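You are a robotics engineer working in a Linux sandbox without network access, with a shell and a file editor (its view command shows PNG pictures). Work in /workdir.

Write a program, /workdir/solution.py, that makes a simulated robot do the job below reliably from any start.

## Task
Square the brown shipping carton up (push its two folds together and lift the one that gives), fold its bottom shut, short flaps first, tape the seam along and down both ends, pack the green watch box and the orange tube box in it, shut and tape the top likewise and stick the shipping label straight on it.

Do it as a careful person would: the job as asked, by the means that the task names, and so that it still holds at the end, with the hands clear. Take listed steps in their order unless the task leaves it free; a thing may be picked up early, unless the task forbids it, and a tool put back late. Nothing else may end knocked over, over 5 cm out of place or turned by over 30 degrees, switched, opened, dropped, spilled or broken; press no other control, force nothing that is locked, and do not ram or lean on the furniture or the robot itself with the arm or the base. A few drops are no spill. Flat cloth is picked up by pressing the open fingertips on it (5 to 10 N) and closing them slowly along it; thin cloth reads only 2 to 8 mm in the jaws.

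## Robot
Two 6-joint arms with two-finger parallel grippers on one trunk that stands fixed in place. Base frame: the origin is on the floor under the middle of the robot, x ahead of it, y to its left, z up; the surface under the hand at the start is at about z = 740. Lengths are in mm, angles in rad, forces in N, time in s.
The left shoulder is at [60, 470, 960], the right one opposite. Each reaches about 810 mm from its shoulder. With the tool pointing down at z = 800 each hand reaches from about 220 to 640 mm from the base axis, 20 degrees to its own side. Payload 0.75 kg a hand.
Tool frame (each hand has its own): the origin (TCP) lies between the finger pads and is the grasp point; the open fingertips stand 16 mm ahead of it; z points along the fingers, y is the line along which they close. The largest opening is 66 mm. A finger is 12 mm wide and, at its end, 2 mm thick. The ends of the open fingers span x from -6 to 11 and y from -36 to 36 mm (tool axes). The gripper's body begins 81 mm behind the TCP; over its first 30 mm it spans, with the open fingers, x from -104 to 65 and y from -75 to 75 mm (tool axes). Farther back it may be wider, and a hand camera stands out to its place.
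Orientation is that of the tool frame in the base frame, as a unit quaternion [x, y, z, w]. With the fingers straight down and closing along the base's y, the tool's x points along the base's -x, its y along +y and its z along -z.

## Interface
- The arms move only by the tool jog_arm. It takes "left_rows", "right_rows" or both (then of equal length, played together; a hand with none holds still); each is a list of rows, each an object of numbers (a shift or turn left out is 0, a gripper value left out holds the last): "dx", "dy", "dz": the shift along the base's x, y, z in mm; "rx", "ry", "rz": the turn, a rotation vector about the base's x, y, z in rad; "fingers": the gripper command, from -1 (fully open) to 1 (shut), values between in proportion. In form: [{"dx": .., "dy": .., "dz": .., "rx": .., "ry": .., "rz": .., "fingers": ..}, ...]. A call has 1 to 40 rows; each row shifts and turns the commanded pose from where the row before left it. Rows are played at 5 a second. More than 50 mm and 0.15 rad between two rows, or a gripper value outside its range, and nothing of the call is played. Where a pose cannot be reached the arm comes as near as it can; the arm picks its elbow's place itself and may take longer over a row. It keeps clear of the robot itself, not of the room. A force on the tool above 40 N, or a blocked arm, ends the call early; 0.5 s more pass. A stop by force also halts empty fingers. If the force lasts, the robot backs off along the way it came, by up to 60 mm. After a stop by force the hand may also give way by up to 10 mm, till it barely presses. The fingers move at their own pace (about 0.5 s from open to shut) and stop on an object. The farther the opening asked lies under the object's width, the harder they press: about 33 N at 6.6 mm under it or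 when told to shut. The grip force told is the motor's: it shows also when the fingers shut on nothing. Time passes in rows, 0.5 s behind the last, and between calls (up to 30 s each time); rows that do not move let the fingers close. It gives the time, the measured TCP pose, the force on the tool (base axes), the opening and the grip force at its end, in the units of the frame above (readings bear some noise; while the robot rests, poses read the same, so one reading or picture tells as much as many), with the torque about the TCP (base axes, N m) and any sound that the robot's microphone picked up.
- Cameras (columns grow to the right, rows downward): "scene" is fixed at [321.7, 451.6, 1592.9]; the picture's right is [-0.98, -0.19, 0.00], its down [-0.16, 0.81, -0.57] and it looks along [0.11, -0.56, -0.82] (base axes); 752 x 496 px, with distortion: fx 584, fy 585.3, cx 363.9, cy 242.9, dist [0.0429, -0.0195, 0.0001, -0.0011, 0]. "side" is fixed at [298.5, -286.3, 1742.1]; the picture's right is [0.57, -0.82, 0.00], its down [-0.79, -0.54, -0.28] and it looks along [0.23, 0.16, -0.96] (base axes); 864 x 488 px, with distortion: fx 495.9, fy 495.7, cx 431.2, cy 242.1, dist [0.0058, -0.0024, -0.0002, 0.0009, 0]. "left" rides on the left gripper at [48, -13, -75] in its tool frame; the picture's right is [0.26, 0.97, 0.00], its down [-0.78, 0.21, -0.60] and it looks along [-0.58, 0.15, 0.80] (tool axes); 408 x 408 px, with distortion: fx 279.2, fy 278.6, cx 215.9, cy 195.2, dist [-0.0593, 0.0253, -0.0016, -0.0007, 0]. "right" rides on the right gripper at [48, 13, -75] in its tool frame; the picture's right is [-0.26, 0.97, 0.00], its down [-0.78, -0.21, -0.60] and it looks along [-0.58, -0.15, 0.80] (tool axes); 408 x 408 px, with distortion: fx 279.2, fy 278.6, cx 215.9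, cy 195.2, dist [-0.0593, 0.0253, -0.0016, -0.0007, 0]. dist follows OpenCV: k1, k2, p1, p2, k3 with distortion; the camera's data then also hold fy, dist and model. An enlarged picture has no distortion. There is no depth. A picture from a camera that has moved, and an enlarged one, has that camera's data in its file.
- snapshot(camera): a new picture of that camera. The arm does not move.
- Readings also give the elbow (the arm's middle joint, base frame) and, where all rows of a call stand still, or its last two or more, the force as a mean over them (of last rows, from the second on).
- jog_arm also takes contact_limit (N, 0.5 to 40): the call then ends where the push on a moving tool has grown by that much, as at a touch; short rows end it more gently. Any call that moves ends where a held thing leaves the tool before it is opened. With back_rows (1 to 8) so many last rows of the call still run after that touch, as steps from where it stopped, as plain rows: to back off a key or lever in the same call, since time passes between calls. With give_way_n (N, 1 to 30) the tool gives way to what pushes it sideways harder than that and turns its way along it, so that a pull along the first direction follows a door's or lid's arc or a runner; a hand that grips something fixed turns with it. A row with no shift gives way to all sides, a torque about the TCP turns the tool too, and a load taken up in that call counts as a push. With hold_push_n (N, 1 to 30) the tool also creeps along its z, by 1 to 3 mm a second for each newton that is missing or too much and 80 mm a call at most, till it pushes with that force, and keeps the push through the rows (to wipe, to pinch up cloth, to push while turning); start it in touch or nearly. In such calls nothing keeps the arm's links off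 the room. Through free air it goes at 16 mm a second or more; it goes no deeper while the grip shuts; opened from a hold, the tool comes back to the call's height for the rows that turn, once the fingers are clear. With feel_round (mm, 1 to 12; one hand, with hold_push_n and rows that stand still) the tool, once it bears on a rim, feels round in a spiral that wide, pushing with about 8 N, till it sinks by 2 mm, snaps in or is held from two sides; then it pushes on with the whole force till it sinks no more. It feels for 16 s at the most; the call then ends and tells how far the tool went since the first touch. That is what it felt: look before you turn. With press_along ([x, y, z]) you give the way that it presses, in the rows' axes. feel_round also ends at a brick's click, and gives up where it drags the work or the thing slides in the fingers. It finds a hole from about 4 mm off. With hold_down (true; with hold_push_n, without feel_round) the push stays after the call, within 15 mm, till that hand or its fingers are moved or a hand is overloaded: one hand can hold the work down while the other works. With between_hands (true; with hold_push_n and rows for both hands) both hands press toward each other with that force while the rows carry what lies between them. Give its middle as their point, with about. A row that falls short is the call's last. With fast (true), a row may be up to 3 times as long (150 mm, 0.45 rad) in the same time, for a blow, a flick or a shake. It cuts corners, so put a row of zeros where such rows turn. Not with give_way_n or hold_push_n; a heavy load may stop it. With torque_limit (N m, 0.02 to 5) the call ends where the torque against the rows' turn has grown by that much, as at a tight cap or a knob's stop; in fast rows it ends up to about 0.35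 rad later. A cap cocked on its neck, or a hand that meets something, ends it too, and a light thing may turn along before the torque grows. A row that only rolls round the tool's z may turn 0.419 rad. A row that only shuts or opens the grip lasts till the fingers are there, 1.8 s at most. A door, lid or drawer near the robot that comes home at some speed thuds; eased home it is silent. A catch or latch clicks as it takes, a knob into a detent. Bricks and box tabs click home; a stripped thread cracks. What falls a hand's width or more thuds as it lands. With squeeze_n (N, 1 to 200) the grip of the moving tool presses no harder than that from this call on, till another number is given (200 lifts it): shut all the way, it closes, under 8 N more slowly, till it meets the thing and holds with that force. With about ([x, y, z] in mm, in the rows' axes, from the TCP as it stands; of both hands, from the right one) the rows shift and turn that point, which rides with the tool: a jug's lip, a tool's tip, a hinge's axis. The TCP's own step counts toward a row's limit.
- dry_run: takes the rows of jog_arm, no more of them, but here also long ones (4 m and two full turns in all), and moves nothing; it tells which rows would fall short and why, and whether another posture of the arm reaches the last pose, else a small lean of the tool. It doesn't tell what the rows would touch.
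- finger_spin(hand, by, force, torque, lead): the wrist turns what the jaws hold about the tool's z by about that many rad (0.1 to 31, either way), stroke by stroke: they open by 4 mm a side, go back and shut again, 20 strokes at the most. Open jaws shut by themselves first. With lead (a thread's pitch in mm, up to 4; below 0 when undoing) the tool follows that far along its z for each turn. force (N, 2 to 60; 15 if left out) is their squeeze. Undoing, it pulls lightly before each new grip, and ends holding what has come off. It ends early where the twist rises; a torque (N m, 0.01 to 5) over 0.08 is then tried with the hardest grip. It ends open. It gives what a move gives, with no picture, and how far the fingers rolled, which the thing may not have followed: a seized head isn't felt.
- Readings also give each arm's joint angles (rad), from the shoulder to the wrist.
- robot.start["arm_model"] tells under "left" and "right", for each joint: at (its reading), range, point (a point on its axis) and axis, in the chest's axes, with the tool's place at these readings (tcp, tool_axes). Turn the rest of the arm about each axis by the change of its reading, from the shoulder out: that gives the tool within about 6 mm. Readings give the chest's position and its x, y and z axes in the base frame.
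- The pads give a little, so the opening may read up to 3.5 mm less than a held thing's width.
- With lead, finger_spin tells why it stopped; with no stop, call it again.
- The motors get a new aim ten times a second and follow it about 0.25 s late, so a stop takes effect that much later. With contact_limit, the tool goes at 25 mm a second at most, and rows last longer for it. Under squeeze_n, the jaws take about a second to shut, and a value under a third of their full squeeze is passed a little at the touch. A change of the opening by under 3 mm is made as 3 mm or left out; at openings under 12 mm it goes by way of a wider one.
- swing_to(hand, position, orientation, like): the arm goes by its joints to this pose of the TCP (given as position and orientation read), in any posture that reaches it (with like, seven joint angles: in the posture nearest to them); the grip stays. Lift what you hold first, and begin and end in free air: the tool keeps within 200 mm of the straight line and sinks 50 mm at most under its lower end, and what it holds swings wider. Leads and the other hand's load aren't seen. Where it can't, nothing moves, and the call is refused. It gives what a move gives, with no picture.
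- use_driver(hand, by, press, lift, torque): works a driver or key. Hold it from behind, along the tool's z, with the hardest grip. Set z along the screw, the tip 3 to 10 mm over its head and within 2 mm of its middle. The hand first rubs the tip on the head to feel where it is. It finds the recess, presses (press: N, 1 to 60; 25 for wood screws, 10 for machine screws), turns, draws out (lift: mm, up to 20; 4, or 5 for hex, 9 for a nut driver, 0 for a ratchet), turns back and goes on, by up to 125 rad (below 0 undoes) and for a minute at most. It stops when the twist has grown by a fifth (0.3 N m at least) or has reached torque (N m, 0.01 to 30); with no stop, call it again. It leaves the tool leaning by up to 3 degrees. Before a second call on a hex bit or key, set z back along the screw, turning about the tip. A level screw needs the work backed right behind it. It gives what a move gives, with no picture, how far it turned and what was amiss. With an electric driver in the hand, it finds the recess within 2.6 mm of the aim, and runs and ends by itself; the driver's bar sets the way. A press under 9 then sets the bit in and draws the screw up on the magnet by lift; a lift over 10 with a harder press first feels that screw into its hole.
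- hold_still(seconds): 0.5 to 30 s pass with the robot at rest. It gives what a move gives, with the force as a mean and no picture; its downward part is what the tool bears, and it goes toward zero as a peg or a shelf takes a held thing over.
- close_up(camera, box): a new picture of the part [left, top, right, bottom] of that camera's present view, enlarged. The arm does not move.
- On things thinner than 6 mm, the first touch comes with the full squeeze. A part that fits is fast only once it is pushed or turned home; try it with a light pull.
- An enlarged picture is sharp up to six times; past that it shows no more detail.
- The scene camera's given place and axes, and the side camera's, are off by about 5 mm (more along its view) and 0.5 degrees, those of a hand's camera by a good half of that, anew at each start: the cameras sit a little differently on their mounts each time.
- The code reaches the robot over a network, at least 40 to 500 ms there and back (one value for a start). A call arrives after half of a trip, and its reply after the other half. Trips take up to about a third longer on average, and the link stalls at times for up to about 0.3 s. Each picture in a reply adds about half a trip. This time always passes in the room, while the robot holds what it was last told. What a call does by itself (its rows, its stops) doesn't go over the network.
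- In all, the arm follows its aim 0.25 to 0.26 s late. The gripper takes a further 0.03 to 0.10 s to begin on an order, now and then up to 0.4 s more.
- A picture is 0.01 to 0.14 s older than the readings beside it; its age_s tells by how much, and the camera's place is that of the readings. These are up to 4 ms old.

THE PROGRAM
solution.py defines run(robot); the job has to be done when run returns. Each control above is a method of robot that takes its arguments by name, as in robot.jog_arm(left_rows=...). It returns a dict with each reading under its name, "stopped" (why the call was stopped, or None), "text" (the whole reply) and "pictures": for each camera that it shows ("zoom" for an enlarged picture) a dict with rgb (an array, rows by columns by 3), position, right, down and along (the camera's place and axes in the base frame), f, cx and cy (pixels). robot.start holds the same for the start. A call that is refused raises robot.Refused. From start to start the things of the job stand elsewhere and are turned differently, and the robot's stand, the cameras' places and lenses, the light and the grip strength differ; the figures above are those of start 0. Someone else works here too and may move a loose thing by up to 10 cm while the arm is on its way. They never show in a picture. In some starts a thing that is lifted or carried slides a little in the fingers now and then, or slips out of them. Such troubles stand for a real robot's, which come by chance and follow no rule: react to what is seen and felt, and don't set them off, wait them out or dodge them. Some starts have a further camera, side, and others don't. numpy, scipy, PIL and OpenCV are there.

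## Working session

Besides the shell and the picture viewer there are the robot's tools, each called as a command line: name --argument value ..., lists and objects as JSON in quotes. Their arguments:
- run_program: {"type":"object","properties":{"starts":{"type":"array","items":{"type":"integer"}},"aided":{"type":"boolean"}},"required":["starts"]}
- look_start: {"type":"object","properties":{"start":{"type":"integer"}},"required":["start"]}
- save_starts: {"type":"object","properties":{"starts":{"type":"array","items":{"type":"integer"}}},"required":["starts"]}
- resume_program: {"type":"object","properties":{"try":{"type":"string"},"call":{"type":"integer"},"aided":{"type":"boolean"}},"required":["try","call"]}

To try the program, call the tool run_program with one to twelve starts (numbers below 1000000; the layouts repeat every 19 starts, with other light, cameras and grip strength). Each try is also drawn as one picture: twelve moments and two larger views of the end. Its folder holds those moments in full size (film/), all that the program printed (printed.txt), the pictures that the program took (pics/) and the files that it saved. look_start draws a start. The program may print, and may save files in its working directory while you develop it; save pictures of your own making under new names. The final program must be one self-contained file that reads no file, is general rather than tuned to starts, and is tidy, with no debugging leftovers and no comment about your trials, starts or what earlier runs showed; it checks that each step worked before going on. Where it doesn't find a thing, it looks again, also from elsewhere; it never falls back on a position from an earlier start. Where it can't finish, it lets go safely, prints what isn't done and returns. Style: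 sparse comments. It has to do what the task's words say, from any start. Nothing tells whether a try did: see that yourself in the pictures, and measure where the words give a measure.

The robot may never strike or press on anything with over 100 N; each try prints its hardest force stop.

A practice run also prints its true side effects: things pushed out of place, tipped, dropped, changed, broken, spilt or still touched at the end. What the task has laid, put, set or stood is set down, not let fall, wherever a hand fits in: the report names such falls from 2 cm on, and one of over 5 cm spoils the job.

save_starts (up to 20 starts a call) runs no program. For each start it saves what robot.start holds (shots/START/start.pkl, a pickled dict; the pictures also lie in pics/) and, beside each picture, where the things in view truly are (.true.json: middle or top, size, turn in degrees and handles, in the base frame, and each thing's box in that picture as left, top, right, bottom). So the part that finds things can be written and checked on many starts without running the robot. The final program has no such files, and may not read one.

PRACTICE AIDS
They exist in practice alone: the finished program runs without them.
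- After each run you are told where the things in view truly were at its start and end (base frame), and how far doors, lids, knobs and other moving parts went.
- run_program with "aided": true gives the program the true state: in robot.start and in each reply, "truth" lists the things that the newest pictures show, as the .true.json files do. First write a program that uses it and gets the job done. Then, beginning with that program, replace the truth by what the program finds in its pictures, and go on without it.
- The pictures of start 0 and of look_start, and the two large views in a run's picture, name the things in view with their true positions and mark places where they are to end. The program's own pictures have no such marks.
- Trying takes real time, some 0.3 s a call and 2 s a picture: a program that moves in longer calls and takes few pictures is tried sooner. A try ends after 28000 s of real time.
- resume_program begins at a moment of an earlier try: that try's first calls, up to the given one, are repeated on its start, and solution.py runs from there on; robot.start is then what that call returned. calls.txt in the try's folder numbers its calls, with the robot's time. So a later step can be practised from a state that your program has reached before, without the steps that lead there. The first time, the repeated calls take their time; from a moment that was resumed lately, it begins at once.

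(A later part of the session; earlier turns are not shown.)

```bash
cd /workdir && ls && ls src dev && wc -l src/* dev/*.py
```

```text
__pycache__
dev
pics
runs
shots
solution.py
src
start0
v
dev:
base.py
cal1.py
cal2.py
cal3.py
dry1.py
exp.py
exp_025.py
exp_lib.py
jl
k1.py
lag1.py
lag2.py
lag3.py
lag4.py
lag5.py
lag6.py
lg
mk.sh
mont.py
off.py
off2.py
scan1.py
scan2.py
sim.py
top.py
xjob.py
xlib.py

src:
00_geometry.py
10_motion.py
20_body.py
25_things.py
30_flat.py
50_hands.py
60_square.py
65_shut.py
70_tape.py
   118 src/00_geometry.py
   293 src/10_motion.py
   129 src/20_body.py
    54 src/25_things.py
   153 src/30_flat.py
    76 src/50_hands.py
   150 src/60_square.py
   110 src/65_shut.py
    89 src/70_tape.py
   105 dev/base.py
    70 dev/cal1.py
    37 dev/cal2.py
    33 dev/cal3.py
    17 dev/dry1.py
     8 dev/exp.py
    52 dev/exp_025.py
   125 dev/exp_lib.py
    12 dev/k1.py
    19 dev/lag1.py
     8 dev/lag2.py
    31 dev/lag3.py
    33 dev/lag4.py
    26 dev/lag5.py
    24 dev/lag6.py
    22 dev/mont.py
    32 dev/off.py
    41 dev/off2.py
    35 dev/scan1.py
    12 dev/scan2.py
    39 dev/sim.py
    18 dev/top.py
   146 dev/xjob.py
   131 dev/xlib.py
  2248 total
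```

View /workdir/v/a.png

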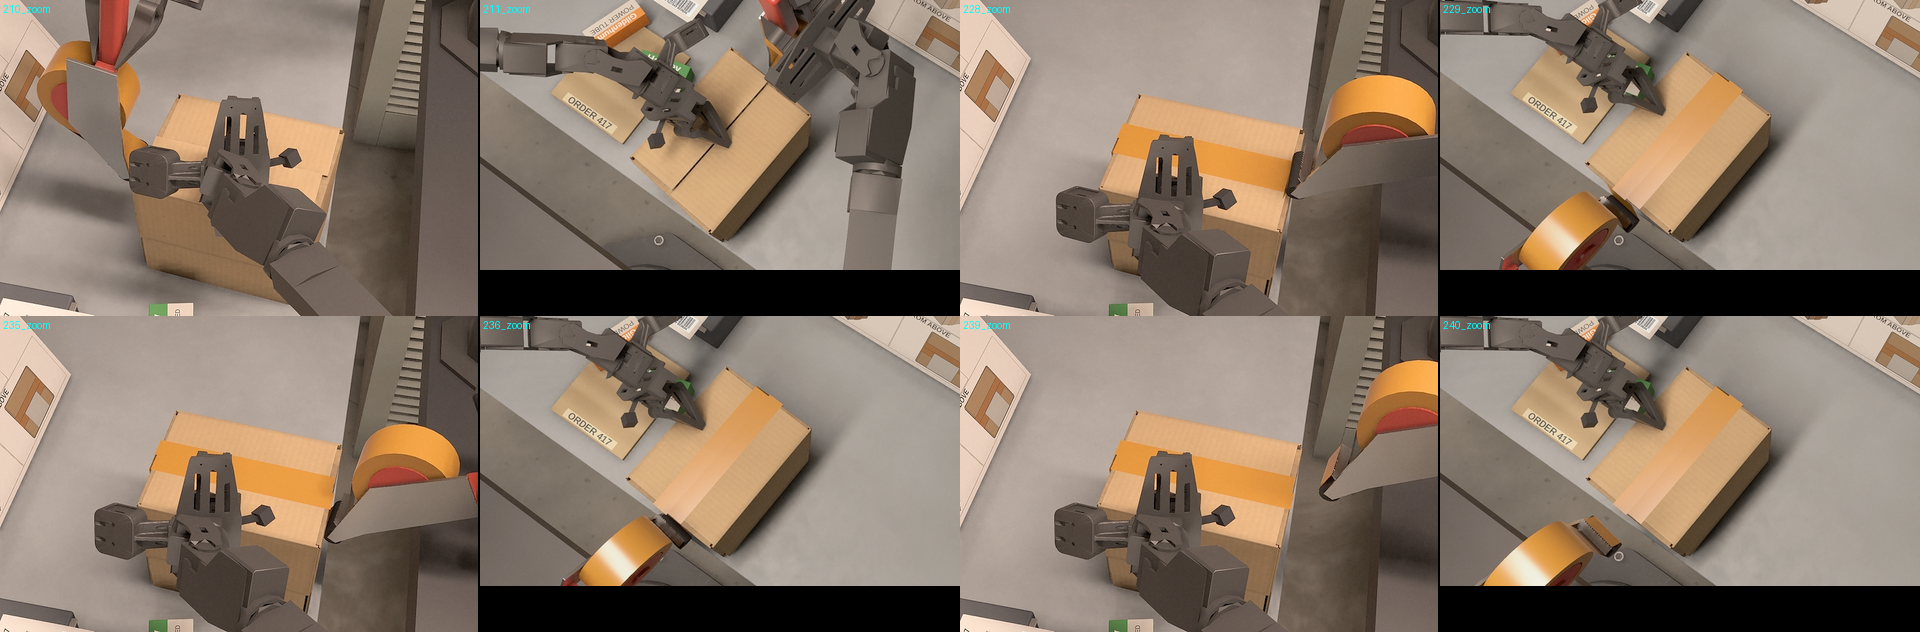

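```bash
cd /workdir && cat src/00_geometry.py src/10_motion.py
```

```text
import functools
import math
import numpy as np
import cv2
from scipy.ndimage import map_coordinates
from scipy.optimize import least_squares
from scipy.sparse.csgraph import dijkstra
from scipy.spatial.transform import Rotation

TABLE = 740.0
X, Y, Z = np.eye(3)
HANDS = ('left', 'right')
OPEN, SHUT = -1.0, 1.0
rad = math.radians


class Trouble(Exception):
    pass


def vec(*a):
    return np.array(a, float)


def norm(v):
    return float(np.linalg.norm(v))


def unit(v):
    return np.asarray(v, float) / norm(v)


def rot(v):
    return cv2.Rodrigues(np.asarray(v, float))[0]


def unrot(R):
    return Rotation.from_matrix(R).as_rotvec()


def rot_y(a):
    c, s = math.cos(a), math.sin(a)
    return np.array([[c, 0, s], [0, 1, 0], [-s, 0, c]])


def rot_z(a):
    c, s = math.cos(a), math.sin(a)
    return np.array([[c, -s, 0], [s, c, 0], [0, 0, 1]])


def wrap(a):
    return (a + math.pi) % (2 * math.pi) - math.pi


def frame(z, y):
    """Tool axes with the fingers along z, closing as nearly along y as they can."""
    z = unit(z)
    y = unit(np.asarray(y, float) - z * np.dot(y, z))
    return np.column_stack([np.cross(y, z), y, z])


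def pointing(d, pitch):
    return unit(d) * math.cos(rad(pitch)) - Z * math.sin(rad(pitch))


def chisel(d, pitch, flip=1):
    """Tool axes that point along d, pitch degrees down, with one finger above the other."""
    return frame(pointing(d, pitch), flip * pointing(d, pitch - 90))


def fork(d, pitch, flip=1):
    """Likewise with the fingers side by side; unflipped, the hand's camera is underneath."""
    return frame(pointing(d, pitch), flip * np.cross(Z, unit(d)))


def with_point(tip, P, R):
    """The pose that has this point of the tool at P."""
    return P - R @ tip, R


class Camera:
    def __init__(self, pic):
        self.rgb = pic.get('rgb')
        self.pos = np.array(pic['position'], float)
        u, _, v = np.linalg.svd(np.column_stack([pic['right'], pic['down'], pic['along']]))
        self.R = u @ v
        self.K = np.array([[pic['f'], 0, pic['cx']], [0, pic.get('fy', pic['f']), pic['cy']], [0, 0, 1.0]])
        self.dist = np.array(pic.get('dist', np.zeros(5)), float)

    def at(self, pos, R):
        c = Camera.__new__(Camera)
        c.__dict__.update(self.__dict__, pos=pos, R=R)
        return c

    def project(self, P):
        c = (np.asarray(P, float) - self.pos) @ self.R
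        z = np.maximum(c[..., 2], 1e-3)
        x, y = np.clip(c[..., 0] / z, -3, 3), np.clip(c[..., 1] / z, -3, 3)
        k1, k2, p1, p2, k3 = self.dist
        r2 = np.minimum(x * x + y * y, 1.5)
        s = 1 + r2 * (k1 + r2 * (k2 + r2 * k3))
        u = x * s + 2 * p1 * x * y + p2 * (r2 + 2 * x * x)
        v = y * s + p1 * (r2 + 2 * y * y) + 2 * p2 * x * y
        return np.stack([u * self.K[0, 0] + self.K[0, 2], v * self.K[1, 1] + self.K[1, 2]], -1)

    def rays(self, uv):
        uv = np.asarray(uv, float)
        n = cv2.undistortPoints(uv.reshape(-1, 1, 2), self.K, self.dist).reshape(-1, 2)
        d = np.c_[n, np.ones(len(n))] @ self.R.T
        return (d / np.linalg.norm(d, axis=1, keepdims=True)).reshape(uv.shape[:-1] + (3,))

    def on_level(self, uv, z):
        d = self.rays(uv)
        return self.pos + d * ((z - self.pos[2]) / d[..., 2])[..., None]

    def inside(self, uv, margin=0):
        h, w = self.rgb.shape[:2]
        return (uv.min(-1) >= margin) & (uv[..., 0] <= w - 1 - margin) & (uv[..., 1] <= h - 1 - margin)


class Arm:
    """One arm. Poses are true ones: the readings corrected by err, which the cameras find."""
    UPPER, FORE, HAND = vec(59.55, 0, 300), 300.0, 199.8
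    LOW = vec(-3.05, -1.81, 0.035, -3.05, -1.83, -3.05)
    HIGH = vec(3.05, 1.22, 3.10, 3.05, 2.19, 3.05)
    STIFF = vec(80, 480, 400, 65, 85, 15) * 1000  # N mm a rad
    FRICTION = vec(1.7, 10.5, 5, 2.7, 3.3, 2) / 1000

    def __init__(self, name, start):
        side = 1 if name == 'left' else -1
        self.name = name
        self.shoulder = np.array(start['chest position']) + vec(60, 470 * side, 0)
        self.sign = vec(-side, 1, 1, -side, 1, -side)
        self.err = np.zeros(17)  # joint offsets, base shift, base tilt, camera shift, camera turn
        self.slack = np.zeros(6)
        self.tip = np.zeros(3)  # the point of the tool that presses
        self.held = solids()
        self.weight = 0.0, np.zeros(3)  # of what it holds, and where that bears
        self.read(start)
        self.resync()
        self.mount = None
        if name in start.get('pictures', {}):
            cam = Camera(start['pictures'][name])
            p, R = self.chain(self.q)[:2]
            self.mount = R.T @ (cam.pos - p), R.T @ cam.R

    def read(self, reply):
        n = self.name
        q = np.array(reply[n + '_joint angles'])[[0, 1, 3, 4, 5, 6]]
        self.q = self.joints(np.array(reply[n + '_position']), Rotation.from_quat(reply[n + '_orientation']).as_matrix(), q)[0]
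        if abs(self.q - q).max() > 0.02:
            self.q = q
        self.force = np.array(reply[n + '_force'])
        self.opening = reply[n + '_opening']

    def resync(self):
        self.bias = np.zeros(6)
        self.aim = self.chain(self.q + self.sag(self.q) + self.FRICTION * self.slack)[:2]
        self.goal_q, self.load = self.q.copy(), np.zeros(3)

    def chain(self, q):
        a = q * self.sign
        R = rot_z(a[0]) @ rot_y(a[1])
        elbow = self.shoulder + R @ self.UPPER
        R = R @ rot_y(a[2])
        wrist = elbow + R[:, 2] * self.FORE
        R = R @ rot_z(a[3]) @ rot_y(a[4]) @ rot_z(a[5])
        return wrist + R[:, 2] * self.HAND, R, elbow, wrist

    def sag(self, q):
        p, R, elbow, wrist = self.chain(q)
        out = rot_z(q[0] * self.sign[0])[:, 0]
        hand = p + R @ vec(-15, 0, -100) - wrist
        moment = np.cross(hand, -Z) @ unit(wrist - elbow) * self.sign[3]
        return vec(0, -4 - 0.029 * (wrist - self.shoulder) @ out,
                   5.7 - 0.047 * (wrist - elbow) @ out - 0.033 * hand @ out, -0.067 * moment, 0, 0) / 1000

    def jacobian(self, q, tip):
        points = [p + R @ tip for p, R, _, _ in map(self.chain, q + np.vstack([np.zeros(6), 1e-4 * np.eye(6)]))]
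        return (np.array(points[1:]) - points[0]).T / 1e-4

    def joints(self, p, R, near):
        """Joint angles for a pose, nearest to near, and the room left to their limits (rad)."""
        d = p - R[:, 2] * self.HAND - self.shoulder
        upper, slant = norm(self.UPPER), math.atan2(self.UPPER[0], self.UPPER[2])
        c = (d @ d - upper ** 2 - self.FORE ** 2) / (2 * upper * self.FORE)
        bend = math.acos(min(1, max(-1, c)))
        a0 = math.atan2(d[1], d[0])
        a1 = math.atan2(math.hypot(d[0], d[1]), d[2]) - slant
        a1 -= math.atan2(self.FORE * math.sin(bend), upper + self.FORE * math.cos(bend))
        M = (rot_z(a0) @ rot_y(a1 + bend + slant)).T @ R
        both = [self.sign * vec(a0, a1, bend + slant, math.atan2(s * M[1, 2], s * M[0, 2]),
                                s * math.acos(min(1, max(-1, M[2, 2]))), math.atan2(s * M[2, 1], -s * M[2, 0]))
                for s in (1, -1)]
        q = min((near + wrap(q - near) for q in both), key=lambda q: abs(q - near).sum() + 2 * (q[4] * near[4] < 0))
        return q, min((q - self.LOW).min(), (self.HIGH - q).min(), 2 * (1 - c))

    def place(self, q, err=None):
        e = self.err if err is None else err
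        p, R = self.chain(q + e[:6])[:2]
        B = rot([e[9], e[10], 0])
        return B @ (p - self.shoulder) + self.shoulder + e[6:9], B @ R

    def solve(self, p, R, near=None):
        e = self.err
        B = rot([e[9], e[10], 0]).T
        near = self.goal_q if near is None else near
        q, room = self.joints(B @ (p - self.shoulder - e[6:9]) + self.shoulder, B @ R, near + e[:6])
        q = q - e[:6]
        return q, min(room, (q - self.LOW).min(), (self.HIGH - q).min())

    def trace(self, poses, q):
        """Follows the poses from posture q: the least room to a limit or to a straight wrist (rad), and the last posture."""
        least = 1.0
        for (p0, R0), (p1, R1) in zip(poses[:1] + poses, poses):
            r = unrot(R1 @ R0.T)
            n = math.ceil(max(norm(p1 - p0) / 60, norm(r) / 0.25, 0.5))
            for t in np.arange(1, n + 1) / n:
                q, room = self.solve(p0 + t * (p1 - p0), rot(t * r) @ R0, q)
                least = min(least, room, abs(q[4] + self.err[4]) - 0.25, abs(q[4]) - 0.2)
        return least, q

    def posture(self, poses):
        """The best posture in which to begin these poses, and its room."""
        q = self.solve(*poses[0], vec(0, 0.3, 1.3, 0, 1.2, 0))[0]
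        other = self.solve(*poses[0], np.r_[q[:3], wrap(q[3] + math.pi), -q[4], wrap(q[5] + math.pi)])[0]
        tried = [(q, self.trace(poses, q)[0]) for q in (q, other)]
        return max(tried, key=lambda t: min(t[1], 0.12) - 0.04 * (t[0][4] < 0))

    def camera(self, q, err=None):
        e = self.err if err is None else err
        p, R = self.place(q, e)
        return p + R @ (self.mount[0] + e[11:14]), R @ rot(e[14:17]) @ self.mount[1]

    @property
    def pose(self):
        return self.place(self.q)

    @property
    def goal(self):
        return self.place(self.goal_q)

    @property
    def point(self):
        return self.pose[0] + self.pose[1] @ self.tip

    @property
    def lag(self):
        return self.goal[0] + self.goal[1] @ self.tip - self.point

    def more(self, axes=np.eye(3), most=20):
        """The load that would make up the tip's present lag along these axes."""
        A = np.atleast_2d(axes)
        J = self.jacobian(self.q, self.tip)
        f = self.load + A.T @ A @ np.linalg.inv(J / self.STIFF @ J.T + 0.2 * np.eye(3)) @ A.T @ A @ self.lag
        along = A.T @ A @ f
        return f - along * max(0, 1 - most / max(norm(along), 1e-6))

    def lead(self, q, load):
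        strain = sum(f @ self.jacobian(q, at) for f, at in ((load, self.tip), (self.weight[0] * Z, self.weight[1])) if f.any()) / self.STIFF
        return self.sag(q) + self.FRICTION * self.slack + strain

    def row(self, q, load):
        """The jog row that brings the joints to q, with their sag and friction made up for."""
        self.slack = np.clip(self.slack + (q - self.goal_q) / 0.002, -1, 1)
        self.bias *= math.exp(-abs(q - self.goal_q).max() / 0.5)
        p, R = self.chain(q + self.lead(q, load) + self.bias)[:2]
        d, r = p - self.aim[0], unrot(R @ self.aim[1].T)
        k = min(1, 49 / max(norm(d), 1), 0.147 / max(norm(r), 0.01))
        self.aim = self.aim[0] + k * d, rot(k * r) @ self.aim[1]
        self.goal_q, self.load = q, load
        return dict(zip(('dx', 'dy', 'dz', 'rx', 'ry', 'rz'), map(float, k * np.r_[d, r])))


def past_straight_wrist(q0, way):
    """The way, with the wrist's rolls held still wherever it bends through straight."""
    for q1 in way:
        if q0[4] * q1[4] < 0:
            t = q0[4] / (q0[4] - q1[4])
            for q in (q0, q1):
                yield np.r_[(q0 + t * (q1 - q0))[:4], math.copysign(0.22, q[4]), (q0 + t * (q1 - q0))[5]]
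        yield q1
        q0 = q1


class Rig:
    def __init__(self, robot):
        self.robot = robot
        self.arms = {h: Arm(h, robot.start) for h in HANDS}
        self.left, self.right = self.arms['left'], self.arms['right']
        self.fixed = {n: Camera(p) for n, p in robot.start.get('pictures', {}).items() if n not in HANDS}
        self.fixed_err = {n: np.zeros(6) for n in self.fixed}

    def heard(self, reply):
        if 'left_position' in reply:
            for arm in self.arms.values():
                arm.read(reply)
        return reply

    def play(self, joints, grips=None, loads=None, ramp=3, **options):
        """joints: arm -> joint angles row by row; grips: arm -> gripper value; loads: arm -> force to press with."""
        n = max(map(len, joints.values()))
        share = np.minimum(1, np.arange(1, n + 1) / min(n, ramp))[:, None]
        loads = {arm: (loads or {}).get(arm, arm.load) for arm in joints}
        loads = {arm: f if np.ndim(f) == 2 else arm.load + share * (f - arm.load) for arm, f in loads.items()}
        for first in range(0, n, 40):
            rows = {}
            for arm, qs in joints.items():
                grip = np.broadcast_to((grips or {}).get(arm, np.nan), n)
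                rows[arm.name + '_rows'] = [
                    dict(arm.row(qs[min(i, len(qs) - 1)], loads[arm][i]), **({} if np.isnan(grip[i]) else {'fingers': float(grip[i])}))
                    for i in range(first, min(n, first + 40))]
            reply = self.heard(self.robot.jog_arm(**rows, **options))
            why = reply['stopped'] or ('out of reach' if 'out of reach' in reply['text'] else None)
            if why:
                for arm in self.arms.values():
                    if arm in joints or 'now the measured' in why:
                        arm.resync()
                return why
        return None

    def move(self, ways, grips=None, loads=None, step=30, turn=0.1, rest=0, **options):
        """ways: arm -> poses (p, R), joined by straight lines; the arms' lists run in step. A load is one force, or one a pose."""
        at, ends = {arm: arm.goal for arm in ways}, [0]
        joints = {arm: [arm.goal_q] for arm in ways}
        for i in range(max(map(len, ways.values()))):
            legs = {}
            for arm, way in ways.items():
                p, R = (old if new is None else new for old, new in zip(at[arm], way[min(i, len(way) - 1)]))
                legs[arm] = at[arm], p - at[arm][0], unrot(R @ at[arm][1].T)
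                at[arm] = np.asarray(p, float), R
            n = max(math.ceil(max(norm(d) / step, norm(r) / turn, 0.01) - 1e-6) for _, d, r in legs.values())
            for arm, ((p, R), d, r) in legs.items():
                for t in np.arange(1, n + 1) / n:
                    q, room = arm.solve(p + t * d, rot(t * r) @ R, joints[arm][-1])
                    if room < 0:
                        raise Trouble('the %s hand cannot reach %s' % (arm.name, np.round(p + t * d)))
                    joints[arm].append(q)
            ends.append(ends[-1] + n)
        rows = np.arange(1, ends[-1] + rest + 1)
        loads = {arm: f if np.ndim(f) == 1 else np.column_stack([np.interp(rows, ends, c) for c in np.vstack([arm.load, f]).T])
                 for arm, f in (loads or {}).items()}
        return self.play({arm: qs[1:] + qs[-1:] * rest for arm, qs in joints.items()}, grips, loads, **options)

    def go(self, arm, p=None, R=None, grip=None, **options):
        return self.move({arm: [(p, R)]}, None if grip is None else {arm: grip}, **options)

    def shift(self, arm, d, **options):
        return self.go(arm, arm.goal[0] + d, **options)

    def sweep(self, ways, grips=None):
        """ways: arm -> joint angles, joined by straight lines in joint space."""
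        joints = {}
        for arm, way in ways.items():
            joints[arm], q0 = [], arm.goal_q
            for q1 in past_straight_wrist(q0, way):
                fine = [arm.chain(q0 + (q1 - q0) * t)[:2] for t in np.linspace(0, 1, 9)]
                n = max(max(norm(b[0] - a[0]) / 38, norm(unrot(b[1] @ a[1].T)) / 0.125) for a, b in zip(fine, fine[1:]))
                n = max(1, math.ceil(max(8 * n, abs(q1 - q0).max() / 0.2)))
                joints[arm] += [q0 + (q1 - q0) * t for t in np.arange(1, n + 1) / n]
                q0 = q1
        return self.play(joints, grips)

    def swing(self, arm, q):
        """Goes to q by the joints: the only way through the straight wrist."""
        arm.slack = np.clip(arm.slack + (q - arm.goal_q) / 0.002, -1, 1)
        aimed = q + arm.lead(q, arm.load) + arm.bias
        p, R = arm.chain(aimed)[:2]
        reply = self.heard(self.robot.swing_to(hand=arm.name, position=p.tolist(), orientation=Rotation.from_matrix(R).as_quat().tolist(),
                                               like=np.insert(aimed, 2, 0).tolist()))
        arm.aim, arm.goal_q = (p, R), q
        if reply['stopped']:
            arm.resync()
        return reply['stopped']

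    def settle(self, *arms, within=1.2, tries=3):
        """In free air: close in on the goal."""
        for _ in range(tries):
            off = [a for a in arms if norm(a.pose[0] - a.goal[0]) > within]
            if not off:
                break
            goals = {a: [a.goal_q] for a in off}
            for a in off:
                aimed = a.joints(*a.aim, a.q)[0]
                a.bias = aimed - a.q - a.lead(a.q, a.load)
                a.goal_q = a.q.copy()
            self.play(goals)

    def look(self, name):
        """A picture, with its camera at the true place."""
        cam = Camera(self.heard(self.robot.snapshot(camera=name))['pictures'][name])
        if name in HANDS:
            arm = self.arms[name]
            R = cam.R @ arm.mount[1].T
            cam.q = arm.joints(cam.pos - R @ arm.mount[0], R, arm.q)[0]
            return cam.at(*arm.camera(cam.q))
        self.fixed[name] = cam
        return self.corrected(name, cam)

    def corrected(self, name, cam, err=None):
        e = self.fixed_err[name] if err is None else err
        return cam.at(cam.pos + e[:3], rot(e[3:]) @ cam.R)

    def zoom(self, name, P, half):
        """An enlarged picture from a fixed camera of half mm around P."""
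        cam = self.corrected(name, self.fixed[name])
        h, w = cam.rgb.shape[:2]
        s = min(half * cam.K[0, 0] / norm(P - cam.pos), h / 2)
        u, v = np.clip(cam.project(P), s, (w - s, h - s))
        box = [int(u - s), int(v - s), int(u + s), int(v + s)]
        return self.corrected(name, Camera(self.heard(self.robot.close_up(camera=name, box=box))['pictures']['zoom']))
```

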